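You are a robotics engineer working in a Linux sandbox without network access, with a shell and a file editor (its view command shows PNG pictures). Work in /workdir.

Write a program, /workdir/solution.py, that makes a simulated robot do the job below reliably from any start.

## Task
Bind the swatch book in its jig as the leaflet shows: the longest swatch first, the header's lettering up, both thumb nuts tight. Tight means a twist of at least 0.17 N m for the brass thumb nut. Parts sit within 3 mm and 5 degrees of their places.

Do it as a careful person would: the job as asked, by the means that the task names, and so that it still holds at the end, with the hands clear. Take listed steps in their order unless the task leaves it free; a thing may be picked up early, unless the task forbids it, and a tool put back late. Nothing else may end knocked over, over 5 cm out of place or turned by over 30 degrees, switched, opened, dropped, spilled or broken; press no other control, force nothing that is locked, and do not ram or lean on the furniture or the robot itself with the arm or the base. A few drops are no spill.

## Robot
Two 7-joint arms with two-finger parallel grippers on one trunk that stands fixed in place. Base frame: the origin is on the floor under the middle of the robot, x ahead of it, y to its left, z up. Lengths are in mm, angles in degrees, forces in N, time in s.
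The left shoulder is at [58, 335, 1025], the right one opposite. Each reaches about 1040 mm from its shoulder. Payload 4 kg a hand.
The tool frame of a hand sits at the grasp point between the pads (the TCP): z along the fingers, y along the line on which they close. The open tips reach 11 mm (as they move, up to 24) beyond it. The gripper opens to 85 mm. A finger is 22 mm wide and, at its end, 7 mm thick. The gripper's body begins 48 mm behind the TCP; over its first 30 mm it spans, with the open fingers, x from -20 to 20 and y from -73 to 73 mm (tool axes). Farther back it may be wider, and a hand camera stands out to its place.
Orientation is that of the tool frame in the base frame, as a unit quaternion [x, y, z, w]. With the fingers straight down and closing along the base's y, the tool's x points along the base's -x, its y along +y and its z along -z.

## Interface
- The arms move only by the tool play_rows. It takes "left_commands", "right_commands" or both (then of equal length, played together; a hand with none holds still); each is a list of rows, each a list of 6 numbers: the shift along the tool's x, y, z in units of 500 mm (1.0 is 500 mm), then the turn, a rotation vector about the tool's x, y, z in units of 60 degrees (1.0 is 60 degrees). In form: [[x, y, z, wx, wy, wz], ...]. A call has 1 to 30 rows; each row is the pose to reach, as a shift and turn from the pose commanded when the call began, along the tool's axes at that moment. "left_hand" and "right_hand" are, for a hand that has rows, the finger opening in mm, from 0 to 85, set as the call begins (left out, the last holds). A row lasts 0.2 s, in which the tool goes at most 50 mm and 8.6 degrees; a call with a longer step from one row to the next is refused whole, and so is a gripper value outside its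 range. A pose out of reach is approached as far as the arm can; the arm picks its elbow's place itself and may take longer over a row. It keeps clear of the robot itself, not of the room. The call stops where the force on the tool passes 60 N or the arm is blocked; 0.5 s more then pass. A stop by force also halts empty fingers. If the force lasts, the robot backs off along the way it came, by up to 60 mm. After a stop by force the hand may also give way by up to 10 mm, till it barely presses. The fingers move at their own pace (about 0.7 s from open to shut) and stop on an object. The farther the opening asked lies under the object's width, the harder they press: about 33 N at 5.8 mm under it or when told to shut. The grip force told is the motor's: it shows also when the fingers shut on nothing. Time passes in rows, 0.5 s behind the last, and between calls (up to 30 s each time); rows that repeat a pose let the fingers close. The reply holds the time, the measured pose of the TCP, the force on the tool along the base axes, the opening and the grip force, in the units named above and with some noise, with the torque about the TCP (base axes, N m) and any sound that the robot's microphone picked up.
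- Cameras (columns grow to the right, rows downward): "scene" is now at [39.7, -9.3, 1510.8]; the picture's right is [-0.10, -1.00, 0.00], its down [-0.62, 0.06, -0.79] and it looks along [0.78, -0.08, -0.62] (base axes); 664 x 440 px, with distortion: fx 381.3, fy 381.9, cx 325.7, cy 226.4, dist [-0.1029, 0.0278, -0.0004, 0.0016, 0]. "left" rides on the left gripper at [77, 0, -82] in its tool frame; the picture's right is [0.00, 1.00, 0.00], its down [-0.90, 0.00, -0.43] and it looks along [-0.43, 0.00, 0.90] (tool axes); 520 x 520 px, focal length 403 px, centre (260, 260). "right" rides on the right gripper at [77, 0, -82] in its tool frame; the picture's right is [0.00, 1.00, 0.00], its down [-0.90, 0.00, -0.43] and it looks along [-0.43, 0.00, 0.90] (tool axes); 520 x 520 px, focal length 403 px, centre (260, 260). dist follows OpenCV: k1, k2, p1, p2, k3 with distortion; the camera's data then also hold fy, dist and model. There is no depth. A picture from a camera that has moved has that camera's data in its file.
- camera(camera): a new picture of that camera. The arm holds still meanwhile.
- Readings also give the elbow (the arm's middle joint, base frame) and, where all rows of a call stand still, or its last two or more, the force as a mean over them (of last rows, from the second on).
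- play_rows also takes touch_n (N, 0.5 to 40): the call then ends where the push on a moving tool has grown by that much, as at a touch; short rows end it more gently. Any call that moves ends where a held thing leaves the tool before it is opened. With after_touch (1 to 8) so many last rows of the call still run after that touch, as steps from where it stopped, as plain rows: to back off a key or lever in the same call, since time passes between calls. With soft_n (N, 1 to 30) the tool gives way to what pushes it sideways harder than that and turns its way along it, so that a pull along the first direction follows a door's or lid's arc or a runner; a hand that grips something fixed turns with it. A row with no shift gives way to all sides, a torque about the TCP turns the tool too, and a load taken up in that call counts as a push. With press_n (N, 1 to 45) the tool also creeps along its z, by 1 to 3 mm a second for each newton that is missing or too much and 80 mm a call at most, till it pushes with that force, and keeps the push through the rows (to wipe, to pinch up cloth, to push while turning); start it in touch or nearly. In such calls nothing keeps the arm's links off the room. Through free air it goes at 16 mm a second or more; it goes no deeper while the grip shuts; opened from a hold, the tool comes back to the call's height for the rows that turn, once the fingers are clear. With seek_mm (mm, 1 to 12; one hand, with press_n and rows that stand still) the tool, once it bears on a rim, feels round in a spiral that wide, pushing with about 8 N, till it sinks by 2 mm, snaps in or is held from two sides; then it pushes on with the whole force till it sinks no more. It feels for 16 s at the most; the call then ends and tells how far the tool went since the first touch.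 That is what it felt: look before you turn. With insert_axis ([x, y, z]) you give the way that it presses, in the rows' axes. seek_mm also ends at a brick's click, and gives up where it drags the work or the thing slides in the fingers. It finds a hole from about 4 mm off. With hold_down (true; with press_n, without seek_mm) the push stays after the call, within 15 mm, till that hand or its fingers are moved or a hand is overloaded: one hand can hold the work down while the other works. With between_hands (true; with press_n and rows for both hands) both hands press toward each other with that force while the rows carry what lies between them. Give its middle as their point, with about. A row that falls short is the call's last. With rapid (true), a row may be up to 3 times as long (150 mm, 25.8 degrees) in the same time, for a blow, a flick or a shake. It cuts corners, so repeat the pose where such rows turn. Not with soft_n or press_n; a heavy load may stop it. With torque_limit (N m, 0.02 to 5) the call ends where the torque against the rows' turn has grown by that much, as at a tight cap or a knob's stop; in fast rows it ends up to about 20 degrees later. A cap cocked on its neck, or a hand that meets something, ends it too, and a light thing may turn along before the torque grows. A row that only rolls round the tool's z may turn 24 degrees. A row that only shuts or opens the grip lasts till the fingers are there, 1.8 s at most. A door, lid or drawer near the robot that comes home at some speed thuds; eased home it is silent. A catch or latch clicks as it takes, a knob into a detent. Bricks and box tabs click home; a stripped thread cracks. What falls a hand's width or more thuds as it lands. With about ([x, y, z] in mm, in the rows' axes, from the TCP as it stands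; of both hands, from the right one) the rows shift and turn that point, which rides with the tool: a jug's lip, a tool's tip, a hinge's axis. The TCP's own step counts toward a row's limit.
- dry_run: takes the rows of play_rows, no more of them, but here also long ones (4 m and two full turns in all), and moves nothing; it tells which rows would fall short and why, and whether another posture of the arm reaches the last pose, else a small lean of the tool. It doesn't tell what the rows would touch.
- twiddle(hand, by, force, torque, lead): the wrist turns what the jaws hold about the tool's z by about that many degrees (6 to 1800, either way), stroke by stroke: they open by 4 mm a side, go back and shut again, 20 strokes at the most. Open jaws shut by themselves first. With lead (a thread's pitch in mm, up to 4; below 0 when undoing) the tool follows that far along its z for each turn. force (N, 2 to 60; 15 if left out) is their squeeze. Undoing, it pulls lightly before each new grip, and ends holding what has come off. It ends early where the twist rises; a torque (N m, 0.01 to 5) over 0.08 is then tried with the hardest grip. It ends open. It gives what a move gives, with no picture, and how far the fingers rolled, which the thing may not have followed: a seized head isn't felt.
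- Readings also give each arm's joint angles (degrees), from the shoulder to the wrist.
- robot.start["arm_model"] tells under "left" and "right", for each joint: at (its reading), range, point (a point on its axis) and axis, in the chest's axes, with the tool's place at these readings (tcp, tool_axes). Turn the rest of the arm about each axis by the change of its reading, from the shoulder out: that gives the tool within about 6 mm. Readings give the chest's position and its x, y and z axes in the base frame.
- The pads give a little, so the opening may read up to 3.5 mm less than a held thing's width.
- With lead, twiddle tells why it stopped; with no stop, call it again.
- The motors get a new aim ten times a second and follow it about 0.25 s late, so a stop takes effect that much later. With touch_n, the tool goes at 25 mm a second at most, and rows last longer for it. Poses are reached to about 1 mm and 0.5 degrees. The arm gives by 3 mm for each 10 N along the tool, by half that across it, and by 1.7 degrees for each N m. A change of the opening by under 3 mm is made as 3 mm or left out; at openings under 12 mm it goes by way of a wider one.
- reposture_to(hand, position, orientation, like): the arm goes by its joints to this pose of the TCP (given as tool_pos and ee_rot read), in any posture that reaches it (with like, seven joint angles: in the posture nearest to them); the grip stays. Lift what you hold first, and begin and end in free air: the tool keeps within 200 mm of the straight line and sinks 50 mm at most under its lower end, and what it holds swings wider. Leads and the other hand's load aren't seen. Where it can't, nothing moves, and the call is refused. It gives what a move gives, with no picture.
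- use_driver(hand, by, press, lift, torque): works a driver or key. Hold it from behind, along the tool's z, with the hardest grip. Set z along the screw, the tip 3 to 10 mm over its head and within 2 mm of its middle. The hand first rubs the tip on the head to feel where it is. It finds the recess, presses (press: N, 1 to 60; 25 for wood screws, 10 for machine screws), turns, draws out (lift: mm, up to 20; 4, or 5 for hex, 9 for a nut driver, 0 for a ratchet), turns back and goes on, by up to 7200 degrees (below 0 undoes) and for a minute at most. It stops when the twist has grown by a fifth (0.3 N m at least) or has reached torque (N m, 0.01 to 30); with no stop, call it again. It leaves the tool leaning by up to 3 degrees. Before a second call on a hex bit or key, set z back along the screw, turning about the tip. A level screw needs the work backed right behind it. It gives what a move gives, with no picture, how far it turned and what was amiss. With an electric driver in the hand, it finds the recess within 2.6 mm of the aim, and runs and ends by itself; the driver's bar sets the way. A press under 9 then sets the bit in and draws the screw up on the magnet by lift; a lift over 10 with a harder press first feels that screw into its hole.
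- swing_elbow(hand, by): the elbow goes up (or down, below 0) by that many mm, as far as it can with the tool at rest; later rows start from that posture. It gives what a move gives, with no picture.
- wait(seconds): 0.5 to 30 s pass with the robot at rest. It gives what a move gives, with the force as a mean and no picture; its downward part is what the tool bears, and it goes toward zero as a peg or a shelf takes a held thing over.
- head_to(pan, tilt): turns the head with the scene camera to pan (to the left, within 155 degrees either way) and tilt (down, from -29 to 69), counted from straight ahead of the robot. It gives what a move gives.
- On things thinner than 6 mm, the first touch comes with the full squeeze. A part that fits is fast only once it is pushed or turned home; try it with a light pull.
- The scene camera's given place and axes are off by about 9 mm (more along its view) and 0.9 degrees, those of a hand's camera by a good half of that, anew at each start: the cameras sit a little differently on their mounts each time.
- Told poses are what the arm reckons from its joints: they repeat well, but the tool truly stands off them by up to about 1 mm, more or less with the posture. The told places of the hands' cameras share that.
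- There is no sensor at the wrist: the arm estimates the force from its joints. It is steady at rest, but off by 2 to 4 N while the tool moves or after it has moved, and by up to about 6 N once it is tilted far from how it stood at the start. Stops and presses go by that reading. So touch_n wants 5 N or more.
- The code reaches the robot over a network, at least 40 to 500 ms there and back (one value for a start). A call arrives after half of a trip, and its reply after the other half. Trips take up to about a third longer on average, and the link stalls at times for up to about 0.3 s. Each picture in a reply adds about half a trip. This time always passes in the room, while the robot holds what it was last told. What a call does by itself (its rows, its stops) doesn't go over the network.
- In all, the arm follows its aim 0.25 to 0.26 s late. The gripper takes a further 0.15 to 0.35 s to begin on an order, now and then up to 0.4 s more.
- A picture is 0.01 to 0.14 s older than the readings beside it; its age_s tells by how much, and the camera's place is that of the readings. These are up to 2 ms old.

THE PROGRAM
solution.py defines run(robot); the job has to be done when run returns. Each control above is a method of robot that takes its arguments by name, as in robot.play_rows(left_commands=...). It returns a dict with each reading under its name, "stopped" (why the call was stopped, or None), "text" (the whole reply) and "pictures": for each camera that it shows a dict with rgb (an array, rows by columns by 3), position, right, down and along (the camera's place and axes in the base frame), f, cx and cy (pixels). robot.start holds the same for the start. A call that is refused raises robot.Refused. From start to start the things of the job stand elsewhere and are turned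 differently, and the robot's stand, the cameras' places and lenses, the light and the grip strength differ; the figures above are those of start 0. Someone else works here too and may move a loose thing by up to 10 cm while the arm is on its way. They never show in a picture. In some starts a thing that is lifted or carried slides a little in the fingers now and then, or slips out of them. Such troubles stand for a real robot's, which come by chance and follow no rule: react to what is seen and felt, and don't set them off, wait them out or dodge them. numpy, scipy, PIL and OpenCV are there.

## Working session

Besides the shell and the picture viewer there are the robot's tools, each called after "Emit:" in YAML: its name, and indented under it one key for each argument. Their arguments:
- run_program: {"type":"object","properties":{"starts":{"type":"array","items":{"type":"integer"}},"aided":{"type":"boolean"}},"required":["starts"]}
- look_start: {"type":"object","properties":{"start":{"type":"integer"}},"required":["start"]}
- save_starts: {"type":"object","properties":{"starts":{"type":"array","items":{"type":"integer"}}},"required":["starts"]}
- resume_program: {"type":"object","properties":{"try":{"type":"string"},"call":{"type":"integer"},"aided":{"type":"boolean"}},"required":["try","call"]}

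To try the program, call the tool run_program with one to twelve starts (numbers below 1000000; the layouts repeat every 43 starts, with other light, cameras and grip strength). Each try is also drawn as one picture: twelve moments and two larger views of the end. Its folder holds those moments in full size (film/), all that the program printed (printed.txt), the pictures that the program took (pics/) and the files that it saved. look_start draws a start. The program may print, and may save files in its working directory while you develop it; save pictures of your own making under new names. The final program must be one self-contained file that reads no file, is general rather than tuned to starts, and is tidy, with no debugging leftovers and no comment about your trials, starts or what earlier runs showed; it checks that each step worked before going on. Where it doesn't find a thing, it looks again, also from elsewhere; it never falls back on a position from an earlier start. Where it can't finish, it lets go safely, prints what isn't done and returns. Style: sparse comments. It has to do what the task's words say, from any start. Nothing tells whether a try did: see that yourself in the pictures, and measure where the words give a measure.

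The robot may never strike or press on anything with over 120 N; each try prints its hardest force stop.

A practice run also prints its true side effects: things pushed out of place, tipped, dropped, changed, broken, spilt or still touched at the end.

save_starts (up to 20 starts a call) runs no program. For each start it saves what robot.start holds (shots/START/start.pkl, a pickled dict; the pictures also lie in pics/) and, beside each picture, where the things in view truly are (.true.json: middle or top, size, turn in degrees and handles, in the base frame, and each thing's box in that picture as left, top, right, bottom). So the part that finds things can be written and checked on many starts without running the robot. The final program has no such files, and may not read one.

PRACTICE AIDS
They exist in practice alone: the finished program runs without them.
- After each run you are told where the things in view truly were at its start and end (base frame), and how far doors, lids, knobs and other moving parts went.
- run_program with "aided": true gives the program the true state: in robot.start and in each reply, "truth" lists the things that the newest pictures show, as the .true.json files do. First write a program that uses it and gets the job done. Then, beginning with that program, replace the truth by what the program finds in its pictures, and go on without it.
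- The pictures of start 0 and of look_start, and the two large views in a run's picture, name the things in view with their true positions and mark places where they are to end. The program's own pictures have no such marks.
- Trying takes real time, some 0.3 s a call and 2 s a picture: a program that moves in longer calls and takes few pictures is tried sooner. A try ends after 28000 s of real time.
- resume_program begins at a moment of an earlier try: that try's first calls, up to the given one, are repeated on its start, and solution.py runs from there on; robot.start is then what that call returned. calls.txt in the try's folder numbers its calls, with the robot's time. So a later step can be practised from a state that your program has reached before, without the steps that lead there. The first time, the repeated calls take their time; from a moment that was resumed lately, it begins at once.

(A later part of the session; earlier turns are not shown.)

```bash
cd /workdir && wc -l src/*.py && for s in 865 866 868 871 872; do echo "== $s"; grep "DROP\|shift\|hover\|width\|TROUBLE\|RESULT" runs/057_start$s/out.txt | cut -c1-220; done
```

```text
   72 src/a_geom.py
  289 src/b_vision.py
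  246 src/c_find.py
  284 src/d_arm.py
   97 src/d_wrench.py
  237 src/e_job.py
  205 src/f_plates.py
  267 src/g_nuts.py
   36 src/h_run.py
 1733 total
== 865
47 t89 hover: 225 mm swatch [ 1.9  -0.17  0.67 -0.   -0.    0.01] 1.00 [v2]
52 t97 TROUBLE: it slipped out of the fingers
82 t153 hover: 225 mm swatch [ 1.05 -0.84  0.3   0.   -0.   -0.1 ] 1.00 [v3]
91 t175 DROP: 225 mm swatch 29 [747.3  -73.6  836.8   89.88  45.23  -0.3 ]
93 t178 TROUBLE: dropped
121 t224 shift: 225 mm swatch right [-62.15   0.    18.43] [ 0. 10. -0.] 0.00 74.52 [-23.22  31.84   5.32  -0.     0.     0.08]
124 t244 hover: 225 mm swatch [ 0.81  0.77 -1.55 -0.   -0.    0.1 ] 0.80 [v4]
125 t244 shift: 225 mm swatch right [-61.45   0.    19.43] [ 0. 10. -0.] 0.00 74.42 [-22.41  32.61   3.77  -0.     0.     0.18]
127 t251 hover: 225 mm swatch [-0.26 -0.28  0.3  -0.   -0.   -0.  ] 0.80 [v5]
130 t257 width: 47.20
130 t257 TROUBLE: the fingers did not get it
158 t304 shift: 225 mm swatch right [-97.     0.    16.83] [0. 0. 0.] 0.00 81.98 [-22.22  34.8    4.77  -0.     0.     0.16]
161 t322 hover: 225 mm swatch [-0.31  0.27 -1.53 -0.   -0.   -0.01] 0.85 [v6]
162 t322 shift: 225 mm swatch right [-97.     0.    17.83] [0. 0. 0.] 0.00 81.76 [-22.53  35.07   3.23  -0.    -0.     0.15]
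164 t329 hover: 225 mm swatch [-0.22 -0.18  0.46 -0.   -0.   -0.06] 0.85 [v7]
167 t334 width: 47.20
167 t334 TROUBLE: the fingers did not get it
194 t378 shift: 225 mm swatch right [-77.15   0.    18.43] [ 0. 10. -0.] 0.00 71.72 [-22.16  36.39   4.7   -0.    -0.    -0.56]
197 t395 hover: 225 mm swatch [-0.49  0.36 -2.17 -0.   -0.   -0.02] 0.79 [v8]
198 t395 shift: 225 mm swatch right [-82.     1.5   18.83] [0. 0. 0.] 0.00 81.98 [-22.65  36.76   2.54  -0.    -0.    -0.57]
200 t400 hover: 225 mm swatch [-0.17 -0.19  0.93 -0.   -0.    0.03] 0.85 [v9]
203 t405 width: 47.20
203 t405 TROUBLE: the fingers did not get it
231 t450 shift: 225 mm swatch right [-112.      0.     17.83] [0. 0. 0.] 0.00 77.49 [-21.95  41.27   3.23   0.    -0.    -0.53]
234 t466 hover: 225 mm swatch [-0.29  0.55  0.16 -0.   -0.   -0.12] 0.79 [v10]
237 t471 width: 47.20
237 t471 TROUBLE: the fingers did not get it
264 t515 shift: 225 mm swatch right [-67.     0.    17.83] [0. 0. 0.] 0.00 81.81 [-21.98  42.63   3.31  -0.     0.    -1.85]
267 t532 hover: 225 mm swatch [-1.86  0.57 -3.76 -0.   -0.    0.17] 0.69 [v11]
267 t532 TROUBLE: no grip gets it where it lies
269 t537 RESULT: 225 mm swatch no grip gets it where it lies
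== 866
46 t84 hover: 225 mm swatch [ 0.13  0.09 -0.41 -0.   -0.   -0.05] 1.00 [v2]
52 t95 DROP: 225 mm swatch 10 [649.16 177.99 851.36  39.26  10.    -0.14]
54 t98 TROUBLE: dropped
79 t139 hover: 225 mm swatch [-1.21  0.86 -2.25 -0.    0.    0.16] 0.99 [v3]
82 t156 shift: 225 mm swatch left [-67.     0.    16.83] [0. 0. 0.] 0.00 56.80 [118.29 -13.29  11.64   0.     0.   -50.58]
85 t161 hover: 225 mm swatch [ 1.28 -0.24  2.03  0.    0.   -0.01] 0.91 [v4]
88 t166 width: 47.20
88 t166 TROUBLE: the fingers did not get it
116 t211 hover: 225 mm swatch [-1.03  1.16 -1.89 -0.    0.    0.18] 1.00 [v5]
119 t231 shift: 225 mm swatch left [-82.     0.    16.83] [0. 0. 0.] 0.00 55.02 [119.95 -11.8   11.28   0.     0.   -51.18]
122 t236 hover: 225 mm swatch [ 1.01 -0.74  2.32 -0.    0.    0.02] 0.90 [v6]
128 t247 TROUBLE: it slipped out of the fingers
155 t293 hover: 225 mm swatch [-0.49  0.86 -2.19 -0.   -0.   -0.59] 0.79 [v7]
158 t295 hover: 225 mm swatch [ 1.42 -0.16 -4.07 -0.   -0.    0.44] 0.74 [v8]
161 t300 width: 48.80
161 t300 TROUBLE: the fingers did not get it
189 t360 shift: 225 mm swatch left [-97.     0.    15.33] [0. 0. 0.] 0.00 39.36 [ 45.16 195.61  -3.86  -0.     0.   -12.39]
192 t366 hover: 225 mm swatch [-0.57  0.52 -7.22 -0.   -0.    0.06] 0.75 [v9]
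193 t366 shift: 225 mm swatch left [-112.      0.     13.33] [0. 0. 0.] 0.00 38.93 [ 44.71 196.24 -11.08  -0.     0.   -12.33]
195 t373 hover: 225 mm swatch [ 0.31  0.13  0.33 -0.   -0.    0.01] 0.77 [v10]
198 t378 width: 48.80
198 t378 TROUBLE: the fingers did not get it
225 t434 shift: 225 mm swatch left [-82.     0.    15.33] [0. 0. 0.] 0.00 38.69 [ 45.85 197.1   -3.66  -0.     0.   -11.06]
228 t440 hover: 225 mm swatch [-0.6   0.25 -7.16 -0.    0.    0.  ] 0.76 [v11]
229 t440 shift: 225 mm swatch left [-127.      0.     13.33] [0. 0. 0.] 0.00 39.96 [ 45.3  197.47 -10.83  -0.     0.   -11.06]
231 t446 hover: 225 mm swatch [ 0.17 -1.19  1.7   0.   -0.   -0.53] 0.74 [v12]
234 t451 width: 48.40
234 t451 TROUBLE: the fingers did not get it
261 t507 shift: 225 mm swatch left [-82.     0.    15.33] [0. 0. 0.] 0.00 38.80 [ 46.64 197.37  -3.16  -0.     0.   -10.35]
264 t513 hover: 225 mm swatch [-0.58  0.24 -0.83 -0.   -0.   -0.81] 0.77 [v13]
267 t519 width: 47.20
267 t519 TROUBLE: the fingers did not get it
272 t525 RESULT: 225 mm swatch the fingers did not get it
== 868
44 t75 shift: 225 mm swatch left [-67.     0.    13.33] [0. 0. 0.] 0.00 72.97 [198.19 -37.5    6.28   0.     0.   -90.31]
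46 t92 hover: 225 mm swatch [ 0.81  0.09  0.25  0.    0.   -0.02] 1.00 [v2]
64 t130 hover: 225 mm swatch [-0.22 -0.02 -0.58  0.    0.    0.09] 1.00 [v3]
71 t144 DROP: 225 mm swatch 22 [763.64  20.15 840.36  90.16  34.83  -3.93]
73 t147 TROUBLE: dropped
136 t269 shift: 225 mm swatch left [-68.05  -0.    17.87] [-180.   20.   -0.] 0.00 64.42 [ 0.17 32.7   6.11 -0.   -0.    1.93]
139 t276 hover: 225 mm swatch [ 0.73 -0.94  0.42 -0.   -0.    0.04] 1.00 [v7]
155 t310 hover: 225 mm swatch [-1.59 -0.64 -0.62  0.    0.    0.1 ] 1.00 [v8]
181 t345 RESULT: 225 mm swatch None
185 t353 hover: 190 mm swatch [0.76 1.24 0.06 0.   0.   0.14] 1.00 [v14]
191 t364 DROP: 190 mm swatch 11 [730.35 -76.88 850.34  45.02  34.92  -2.18]
193 t367 TROUBLE: dropped
220 t416 hover: 190 mm swatch [ 0.13 -0.33 -0.82 -2.13 -0.2  -0.01] 1.00 [v15]
224 t422 hover: 190 mm swatch [-0.13 -0.03  0.03 -0.15  0.05 -0.1 ] 1.00 [v16]
255 t461 RESULT: 190 mm swatch None
260 t472 hover: 155 mm swatch [ 1.44 -0.42  0.1   0.    0.    0.27] 1.00 [v22]
268 t491 DROP: 155 mm swatch 20 [735.3   29.1  850.7   84.57  44.88  -3.81]
270 t494 TROUBLE: dropped
295 t547 shift: 155 mm swatch left [-77.     0.    16.83] [0. 0. 0.] 0.00 38.41 [-17.41  50.42  10.   -22.87  -0.84  -1.61]
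299 t556 hover: 155 mm swatch [ 0.18 -0.63 -0.95 -0.45  0.38  0.14] 1.00 [v23]
305 t568 TROUBLE: it slipped out of the fingers
334 t616 hover: 155 mm swatch [-0.71 -1.8  -0.42  0.    0.    0.16] 1.00 [v24]
339 t624 TROUBLE: it slipped out of the fingers
370 t680 hover: 155 mm swatch [-1.   -0.8   0.3  -0.    0.   -0.05] 1.00 [v25]
375 t688 TROUBLE: it slipped out of the fingers
403 t744 shift: 155 mm swatch left [-2.    0.   15.33] [0. 0. 0.] 0.00 42.77 [-58.99 281.37 -14.02  -0.     0.     0.14]
406 t750 hover: 155 mm swatch [ 0.57 -1.42  0.71  0.    0.01 -0.02] 1.00 [v26]
423 t783 hover: 155 mm swatch [ 0.38 -0.78 -0.28  0.    0.   -0.04] 1.00 [v27]
449 t819 RESULT: 155 mm swatch None
453 t827 hover: 120 mm swatch [ 1.27  0.95  0.07 -0.    0.   -0.04] 1.00 [v33]
460 t842 DROP: 120 mm swatch 26 [735.92  17.52 850.74  90.1   45.05  -3.84]
462 t846 TROUBLE: dropped
487 t894 shift: 120 mm swatch left [-44.5   -3.6   14.92] [0. 0. 8.] 0.00 28.88 [-42.92  46.37  11.16 -35.92   0.31   0.03]
491 t903 hover: 120 mm swatch [ 0.48 -1.22  0.36 -0.16  0.23 -0.05] 0.99 [v34]
494 t908 width: 47.60
494 t908 TROUBLE: the fingers did not get it
521 t955 shift: 120 mm swatch left [-59.5   -3.6   14.92] [0. 0. 8.] 0.00 32.69 [-43.14  46.25  10.03 -34.53   0.54  -0.07]
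524 t962 hover: 120 mm swatch [ 0.21 -1.96  1.18 -0.78 -0.49 -0.37] 0.96 [v35]
525 t962 shift: 120 mm swatch left [-59.5   -3.46  13.93] [0. 0. 8.] 0.00 31.94 [-42.92  45.3   12.12 -35.32  -0.05  -0.28]
527 t966 hover: 120 mm swatch [ 0.39  0.22 -0.14  0.17  0.05  0.01] 0.94 [v36]
532 t974 TROUBLE: it slipped out of the fingers
652 t1169 shift: 120 mm swatch left [-44.5   -3.6   14.92] [0. 0. 8.] 0.00 31.67 [-45.05  47.49  10.74 -34.78  -0.16   0.69]
656 t1178 hover: 120 mm swatch [ 0.02 -1.64  0.28 -0.3   0.3   0.04] 0.97 [v40]
657 t1178 shift: 120 mm swatch left [-44.5   -3.46  13.93] [0. 0. 8.] 0.00 31.08 [-45.01  46.31  11.91 -35.08   0.14   0.64]
659 t1182 hover: 120 mm swatch [-0.31  0.16 -0.11  0.23  0.07  0.05] 0.97 [v41]
662 t1187 width: 47.60
662 t1187 TROUBLE: the fingers did not get it
689 t1234 shift: 120 mm swatch left [-59.5   -3.6   14.92] [0. 0. 8.] 0.00 33.87 [-45.91  47.61  10.45 -34.4   -0.03   0.68]
692 t1240 hover: 120 mm swatch [ 0.46 -1.99  0.68 -0.78 -0.1  -0.32] 0.95 [v42]
693 t1240 shift: 120 mm swatch left [-59.5   -3.46  13.93] [0. 0. 8.] 0.00 32.76 [-45.44  46.36  12.14 -35.18  -0.23   0.4 ]
695 t1244 hover: 120 mm swatch [-0.07  0.3  -0.08  0.01  0.12  0.02] 0.97 [v43]
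698 t1250 width: 47.20
698 t1250 TROUBLE: the fingers did not get it
726 t1298 shift: 120 mm swatch left [-44.5   -3.6   14.92] [0. 0. 8.] 0.00 30.62 [-45.95  46.59  10.92 -35.34   0.1    0.71]
730 t1306 hover: 120 mm swatch [ 0.18 -1.18  0.44 -0.07 -0.06 -0.17] 0.98 [v44]
733 t1311 width: 47.20
733 t1311 TROUBLE: the fingers did not get it
794 t1422 shift: 120 mm swatch left [-59.5   -3.6   14.92] [0. 0. 8.] 0.00 32.96 [-46.23  45.68  10.51 -34.98  -0.01   1.07]
799 t1434 hover: 120 mm swatch [ 0.31 -1.19  0.49 -0.55  0.02 -0.09] 0.94 [v48]
802 t1439 width: 45.60
802 t1439 TROUBLE: the fingers did not get it
807 t1446 RESULT: 120 mm swatch the fingers did not get it
== 871
48 t94 hover: 225 mm swatch [ 0.61  0.25  0.56  0.    0.   -0.02] 1.00 [v2]
54 t106 DROP: 225 mm swatch 7 [648.47  70.03 851.23  24.8   30.01   0.02]
56 t110 TROUBLE: dropped
82 t162 hover: 225 mm swatch [ 0.35 -0.25  0.2   0.    0.    0.  ] 1.00 [v3]
155 t260 TROUBLE: it does not lie flat on the stack
268 t451 TROUBLE: it is not to be seen
293 t516 TROUBLE: the posts were not made out
319 t565 TROUBLE: the posts were not made out
345 t614 TROUBLE: the posts were not made out
371 t664 TROUBLE: the posts were not made out
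373 t667 RESULT: 225 mm swatch the posts were not made out
== 872
45 t76 hover: 225 mm swatch [ 0.54  0.81  0.14  0.   -0.   -0.01] 1.00 [v2]
51 t86 DROP: 225 mm swatch 9 [648.84  13.69 850.94  26.82  29.9   -0.09]
53 t89 TROUBLE: dropped
81 t137 hover: 225 mm swatch [ 0.19 -0.29  0.01  0.    0.   -0.05] 1.00 [v3]
112 t174 RESULT: 225 mm swatch None
116 t181 hover: 190 mm swatch [ 0.36 -0.14 -0.22  0.    0.   -0.  ] 1.00 [v9]
123 t192 DROP: 190 mm swatch 15 [ 636.62 -190.62  850.94   82.42   19.96    0.1 ]
125 t195 TROUBLE: dropped
151 t244 shift: 190 mm swatch left [-64.5    0.    18.83] [0. 0. 0.] 0.00 54.94 [-21.26  59.58   2.53 -18.75   1.03   0.6 ]
156 t254 hover: 190 mm swatch [-1.36 -0.34 -0.12  9.89 -0.81  0.46] 0.93 [v10]
159 t268 shift: 190 mm swatch right [-64.5    0.    18.83] [0. 0. 0.] 0.00 36.45 [-22.61  59.21   2.55  -8.84   0.35   1.1 ]
162 t274 hover: 190 mm swatch [ 0.85 -0.63  0.81 -0.95 -0.42 -0.15] 0.87 [v11]
165 t278 width: 47.20
165 t278 TROUBLE: the fingers did not get it
193 t317 shift: 190 mm swatch right [-79.5    0.    16.83] [0. 0. 0.] 0.00 27.04 [-21.22  58.46   2.6  -13.64   0.33   0.66]
196 t334 hover: 190 mm swatch [-0.34 -1.04 -0.36  4.32 -0.25  0.02] 0.94 [v12]
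197 t334 shift: 190 mm swatch right [-79.5    0.    18.83] [0. 0. 0.] 0.00 35.14 [-21.54  57.36   2.5   -9.32   0.11   0.69]
199 t341 hover: 190 mm swatch [-0.27  0.49 -0.33 -0.01  0.19  0.05] 0.96 [v13]
202 t346 width: 47.60
202 t346 TROUBLE: the fingers did not get it
229 t387 TROUBLE: no grip gets it where it lies
253 t428 shift: 190 mm swatch right [-94.5   -1.5   17.83] [0. 0. 0.] 0.00 33.86 [-21.    58.04   2.94  -9.75  -0.14   0.7 ]
256 t443 hover: 190 mm swatch [-0.49 -1.04 -0.12  0.57  0.08 -0.04] 1.00 [v14]
259 t448 width: 47.60
259 t448 TROUBLE: the fingers did not get it
287 t487 shift: 190 mm swatch right [-109.5     1.5    17.83] [0. 0. 0.] 0.00 30.96 [-21.36  54.98   2.59 -11.09   0.16   0.41]
290 t504 hover: 190 mm swatch [ 0.19 -0.52 -0.32  0.66  0.22 -0.14] 1.00 [v15]
293 t509 width: 45.60
293 t509 TROUBLE: the fingers did not get it
321 t550 shift: 190 mm swatch right [-64.5    0.    17.83] [0. 0. 0.] 0.00 31.29 [-21.11  53.9    3.06 -12.06   0.22   1.74]
324 t569 hover: 190 mm swatch [ 0.06 -0.5  -0.05  1.29  0.13 -0.09] 0.99 [v16]
327 t573 width: 47.20
327 t573 TROUBLE: the fingers did not get it
332 t579 RESULT: 190 mm swatch the fingers did not get it
```

```bash
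cd /workdir && cat src/f_plates.py
```

```text
    # ------------------------------------------------------------ swatches and header

    def plate_grips(self, plate):
        """Deep grips from behind the holes, as (cost, the plate's pose, grip in its frame, opening)."""
        T, boxes, grips = self.loose[plate], self.obstacles(plate), []
        poses = [T, T @ level((0, 0, 0), 180)] if plate is HEADER else [T]
        for T, s, pitch in itertools.product(poses, range(25, min(plate.length - 14, 125), 10), range(0, 61, 5)):
            for under in (5, 3, 1, -0.8):
                grip = pinch(np.array([plate.head - s, 0, 0]), 0, pitch, plate.width, plate.thick + under)
                room = self.room(T @ grip, PLATE_OPENING, plate.width, boxes)
                if room > 1.5 and (under < 0 or self.room(raised(T @ grip, -2), PLATE_OPENING, plate.width, boxes) > 0):
                    cost = ((s - 33 - plate.length / 4) / 40) ** 2 + ((pitch - 30) / 20) ** 2 + 10 / room - under / 4
                    grips.append((cost, T, grip, PLATE_OPENING))
                    break
        return grips

    def close_grips(self, plate):
        """Grips for a plate that lies awkwardly: narrow, shallow if need be, and rolled less than the plate is."""
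        T, boxes, grips = self.loose[plate], self.obstacles(plate), []
        sag = np.degrees(np.arcsin(T[2, 1]))
        rolls = [roll for roll in span(16, 8) if abs(sag + roll) < abs(sag) + 1]
        for along, way, pitch, roll, side in grid(span((plate.length - 30) // 30 * 15, 15), (0, 180), range(0, 61, 10),
                                                  rolls, span(1.5, 1.5)):
            centre = nudge([plate.head - plate.length / 2 + along, side, 0, roll, 0, 0])
            for bite in (1.5, 2.5, 3.5, 5, 7):
                depth = bite + plate.width / 2 * abs(np.sin(np.radians(roll)))
                grip = centre @ pinch(0 * UP, way, pitch, plate.width, depth)
                reached = any(arm.reaches(T @ grip) for arm in self.arms)
                room = self.room(T @ grip, NARROW_OPENING, plate.width, boxes) if reached else 0
                if room < 0.3:
                    break
                cost = (along / 30) ** 2 + (10 + pitch / 2) / bite + 2 / (room + 0.5) + abs(roll) / 8 + abs(side)
                grips.append((cost, T, grip, NARROW_OPENING))
        return sorted(grips, key=lambda grip: grip[0])[:400]

    def choose(self, grips, goals):
        """The best grip with which an arm reaches the plate and a goal, as (arm, pose, goal, grip, opening)."""
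        plans = []
        for (cost, T, grip, opening), arm in itertools.product(grips, self.arms):
            if arm.reaches(T @ grip):
                cost += arm.strain(T @ grip) + 5 * sum(gap(p, apply(T @ grip, 20 * UP)) < 12 for p in self.misses)
                for G in goals:
                    if arm.reaches(G @ grip):
                        effort = arm.strain(G @ grip) + tilt(G) / 4 - 4 * G[:3, 0] @ T[:3, 0]
                        plans.append((cost + effort, arm, T, G, grip, opening))
        return self.first_feasible(plans, lambda plan: [pose @ plan[4] for pose in plan[2:4]])

    def seat(self, plate):
        return raised(self.book, self.height + plate.thick)

    def approaches(self, plate):
        """The plate on the posts; their play allows a slight roll, which lets an arm reach farther."""
        rolls = np.degrees(0.42 / plate.thick) * np.array([0, -0.5, 0.5, -1, 1])
        return [raised(self.book, self.height) @ nudge([0, 0, 0, roll, 0, 0]) @ level(plate.thick * UP, turn)
                for roll in rolls for turn in ((0, 180) if plate is HEADER else (0,))]

    def bench_plan(self, plate):
        """A grip and a bare place of the bench, from where a hand can take the plate well."""
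        start, grips = self.loose[plate], self.close_grips(plate)
        spots = self.free_spots((plate.length / 2, plate.width / 2 + 15)) if grips else []
        goals = [raised(T, plate.thick) @ frame([plate.length / 2 - plate.head, 0, 0]) for T in spots]
        goals.sort(key=lambda G: abs(G[1, 3] - self.book[1, 3] + 60) + 2 * (self.book[0, 3] - G[0, 3]))
        for G in [G for G in goals if gap(G[:3, 3], start[:3, 3]) > 30][:12]:
            plan = self.choose(grips, [G])
            if plan:
                return plan
        raise Trouble('no grip gets it where it lies')

    def take_plate(self, plate):
        """Takes the plate after a close look; gives the arm, the grip and the goal, on the posts or on the bench."""
        self.find(lambda: plate in self.loose)
        for _ in range(2):
            plan = len(self.misses) < 2 and self.choose(self.plate_grips(plate), self.approaches(plate))
            arm, T, G, grip, opening = plan or self.bench_plan(plate)
            note('plan' if plan else 'shift', plate.name, arm.side, vec(grip)[:3], angles(grip[:3, :3], 0), tilt(G), arm.bend(T @ grip), vec(inv(self.book) @ T))  #D
            self.use(arm).travel(raised(T @ grip, 70), 85)
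            v = arm.picture()
            now = self.loose[plate] = locate_plate(v, plate, T)
            note('hover', plate.name, vec(inv(T) @ now), support([v], plate.edges, now), v=v, draw=[(now, plate.edges)])  #D
            if support([v], plate.rough, now) < 0.55 or gap(now[:3, 3], T[:3, 3]) > 8:
                raise Trouble('it is no longer where it was')
            if plate is HEADER and support([v], plate.marks, now) < 0.4:
                raise Trouble('its lettering is not up')
            tips = apply(grip, grid([0], (-opening / 2, opening / 2), [tip_reach(opening)]))
            if abs(apply(now, tips) - apply(T, tips))[:, 2].max() < 1.5:
                break
        self.misses.append(apply(now @ grip, 20 * UP))
        self.take(arm, now @ grip, opening, plate.width, now[:3, 2])
        del self.loose[plate]
        self.misses.clear()
        return arm, grip, G

    def plate_in_hand(self, arm, plate, hold):
        """The plate's pose in the tool frame, given the last known one, and the view that shows it."""
        def quality(T):
            return support([v], plate.edges, T)

        arm.rest()
        v = arm.picture()
        known = arm.tool @ hold
        tries = [fit_plate([v], plate, known, [3, 1, 2, 0.5, 2, 2], reach) for reach in (2, 12)]
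        if max(map(quality, tries)) < 0.86:
            pivot = frame(apply(arm.tool, [0, 0, 14]), known[:3, :3])
            for swing in span(24, 3):
                start = pivot @ nudge([0, 0, 0, 0, swing, 0]) @ inv(pivot) @ known
                start = snap([v], plate.edges, start, grid(span(12, 1), [0], span(8, 2)) @ start[:3, :3].T)
                tries.append(fit_plate([v], plate, start, [3, 1, 3, 1, 4, 2], 3))
        T = max(tries, key=lambda T: quality(T) - tilt(inv(known) @ T) / 200)
        note('hand', plate.name, vec(inv(known) @ T), quality(T), support([v], plate.marks, T), v=v, draw=[(T, plate.edges)])  #D
        if quality(T) < 0.5:
            raise Trouble('it is not made out in the fingers')
        return inv(arm.tool) @ T, v

    def thread_on(self, plate, arm, hold, goal):
        """Brings the holes over the posts and lowers the plate till the finger tips are just above the stack."""
        def tool_for(z, shift=(0, 0, 0)):
            return frame(shift) @ raised(self.book, z + plate.thick) @ turned @ inv(hold)

        turned = inv(self.seat(plate)) @ goal
        for attempt in range(5):
            side = self.book[:3, 1] * np.sign(self.book[:3, 1] @ (arm.shoulder - self.book[:3, 3]))
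            ahead = (self.book @ turned)[:3, 0]
            lead = apply(inv(hold), [0, 0, 20])[0] - HOLES[1, 0]
            shift = side * (44 + 4 * attempt) - ahead * max(lead + 35, 10)
            if attempt == 0:
                arm.travel(tool_for(POST_HEIGHT + 16, shift))
            else:
                arm.move(tool_for(POST_HEIGHT + 16, shift), 20.0, 4.0)
            hold, v = self.plate_in_hand(arm, plate, hold)
            if not self.find_posts([v.without([plate.hull(arm.tool @ hold)], 4)], within=4 + 2 * attempt):
                continue
            arm.move(tool_for(POST_HEIGHT + 12), 15.0, 4.0)
            hold, _ = self.plate_in_hand(arm, plate, hold)
            arm.place_exactly(tool_for(POST_HEIGHT + 3))
            note('over', vec(inv(tool_for(POST_HEIGHT + 3)) @ arm.tool), arm.read('contact_force'))  #D
            arm.move(tool_for(POST_HEIGHT - 8), 1.5, free=False, touch_n=7)
            hold, _ = self.plate_in_hand(arm, plate, hold)
            holes = apply(inv(self.book) @ arm.tool @ hold, HOLES - plate.thick * UP)
            note('entered', holes, arm.read('contact_force'))  #D
            if holes[:, 2].max() < POST_HEIGHT - 3.5:
                tips = apply(inv(self.book) @ arm.tool, hand_points(plate.width))[:, 2].min()
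                end = raised(arm.aim, self.height + 1.5 - min(tips, holes[:, 2].min()))
                arm.move(end, 4.0, free=False, touch_n=10)
                note('lowered', vec(inv(end) @ arm.tool), arm.read('contact_force'))  #D
                return
            arm.move(raised(arm.aim, POST_HEIGHT + 16 - holes[:, 2].min()), 5.0)
        raise Trouble('the holes did not go over the posts')

    def is_seated(self, plate, views):
        G = self.seat(plate)
        T = max((fit_plate(views, plate, G @ frame(s), [1, 1, 1.5, 0.3, 0.5, 0.5], 2)
                 for s in grid(span(2, 1), span(2, 1), [0])), key=lambda T: support(views, plate.edges, T))
        off = inv(G) @ T
        note('seated', plate.name, vec(off), support(views, plate.edges, T), support(views, plate.marks, T), v=views[0], draw=[(T, plate.edges)])  #D
        return (support(views, plate.edges, T) > 0.6 and gap(off[:3, 3], (0, 0)) < 5 and abs(off[2, 3]) < 3.5
                and tilt(T) < 2)

    def press_home(self, plate):
        """Pushes a plate that hangs on the posts down, with a finger on each side of them."""
        tools = [self.seat(plate) @ pinch(0 * UP, way, pitch, 30, -1) for way in (0, 180) for pitch in range(20, 51, 5)]
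        plans = [(k, arm, tool) for k, tool in enumerate(tools) for arm in self.arms if arm.reaches(tool)]
        plan = self.first_feasible(plans, lambda plan: plan[2:])
        if plan:
            arm, tool = plan
            arm.travel(raised(tool, 60), 30)
            arm.move(tool, 4.0, touch_n=10)
            arm.move(raised(tool, 60), 10.0)

    def lay(self, plate):
        if self.stale:
            self.survey()
        if plate not in self.lifted or not self.lies_on_posts(plate):
            self.carry_to_book(plate)
        self.loose.pop(plate, None)
        self.stack.append(plate)

    def lies_on_posts(self, plate):
        """For a plate that has left the fingers: whether it is in its place, if need be after a push."""
        if plate in self.loose and gap(self.loose[plate][:3, 3], self.book[:3, 3]) > 4:
            return False
        self.inspect_book()
        for push in (False, True):
            if push:
                self.press_home(plate)
            views = self.look(apply(self.book, [(plate.head + plate.tail) / 2, 0, self.height]), 240)
            if views and self.is_seated(plate, views) and contrast(views, self.seat(plate), plate.sides[2]) > 0.05:
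                return True
        return False

    def carry_to_book(self, plate):
        for _ in range(3):
            arm, grip, G = self.take_plate(plate)
            if gap(G[:3, 3], self.book[:3, 3]) < 5:
                break
            self.set_down(arm, raised(G, 2) @ grip, PLATE_OPENING)
            self.loose[plate] = G
        else:
            raise Trouble('it is out of reach')
        self.lifted.add(plate)
        self.thread_on(plate, arm, inv(grip), G)
        self.let_go(arm, PLATE_OPENING, 70)
        arm.rest()
        if not self.is_seated(plate, [arm.picture()]):
            raise Trouble('it does not lie flat on the stack')
```

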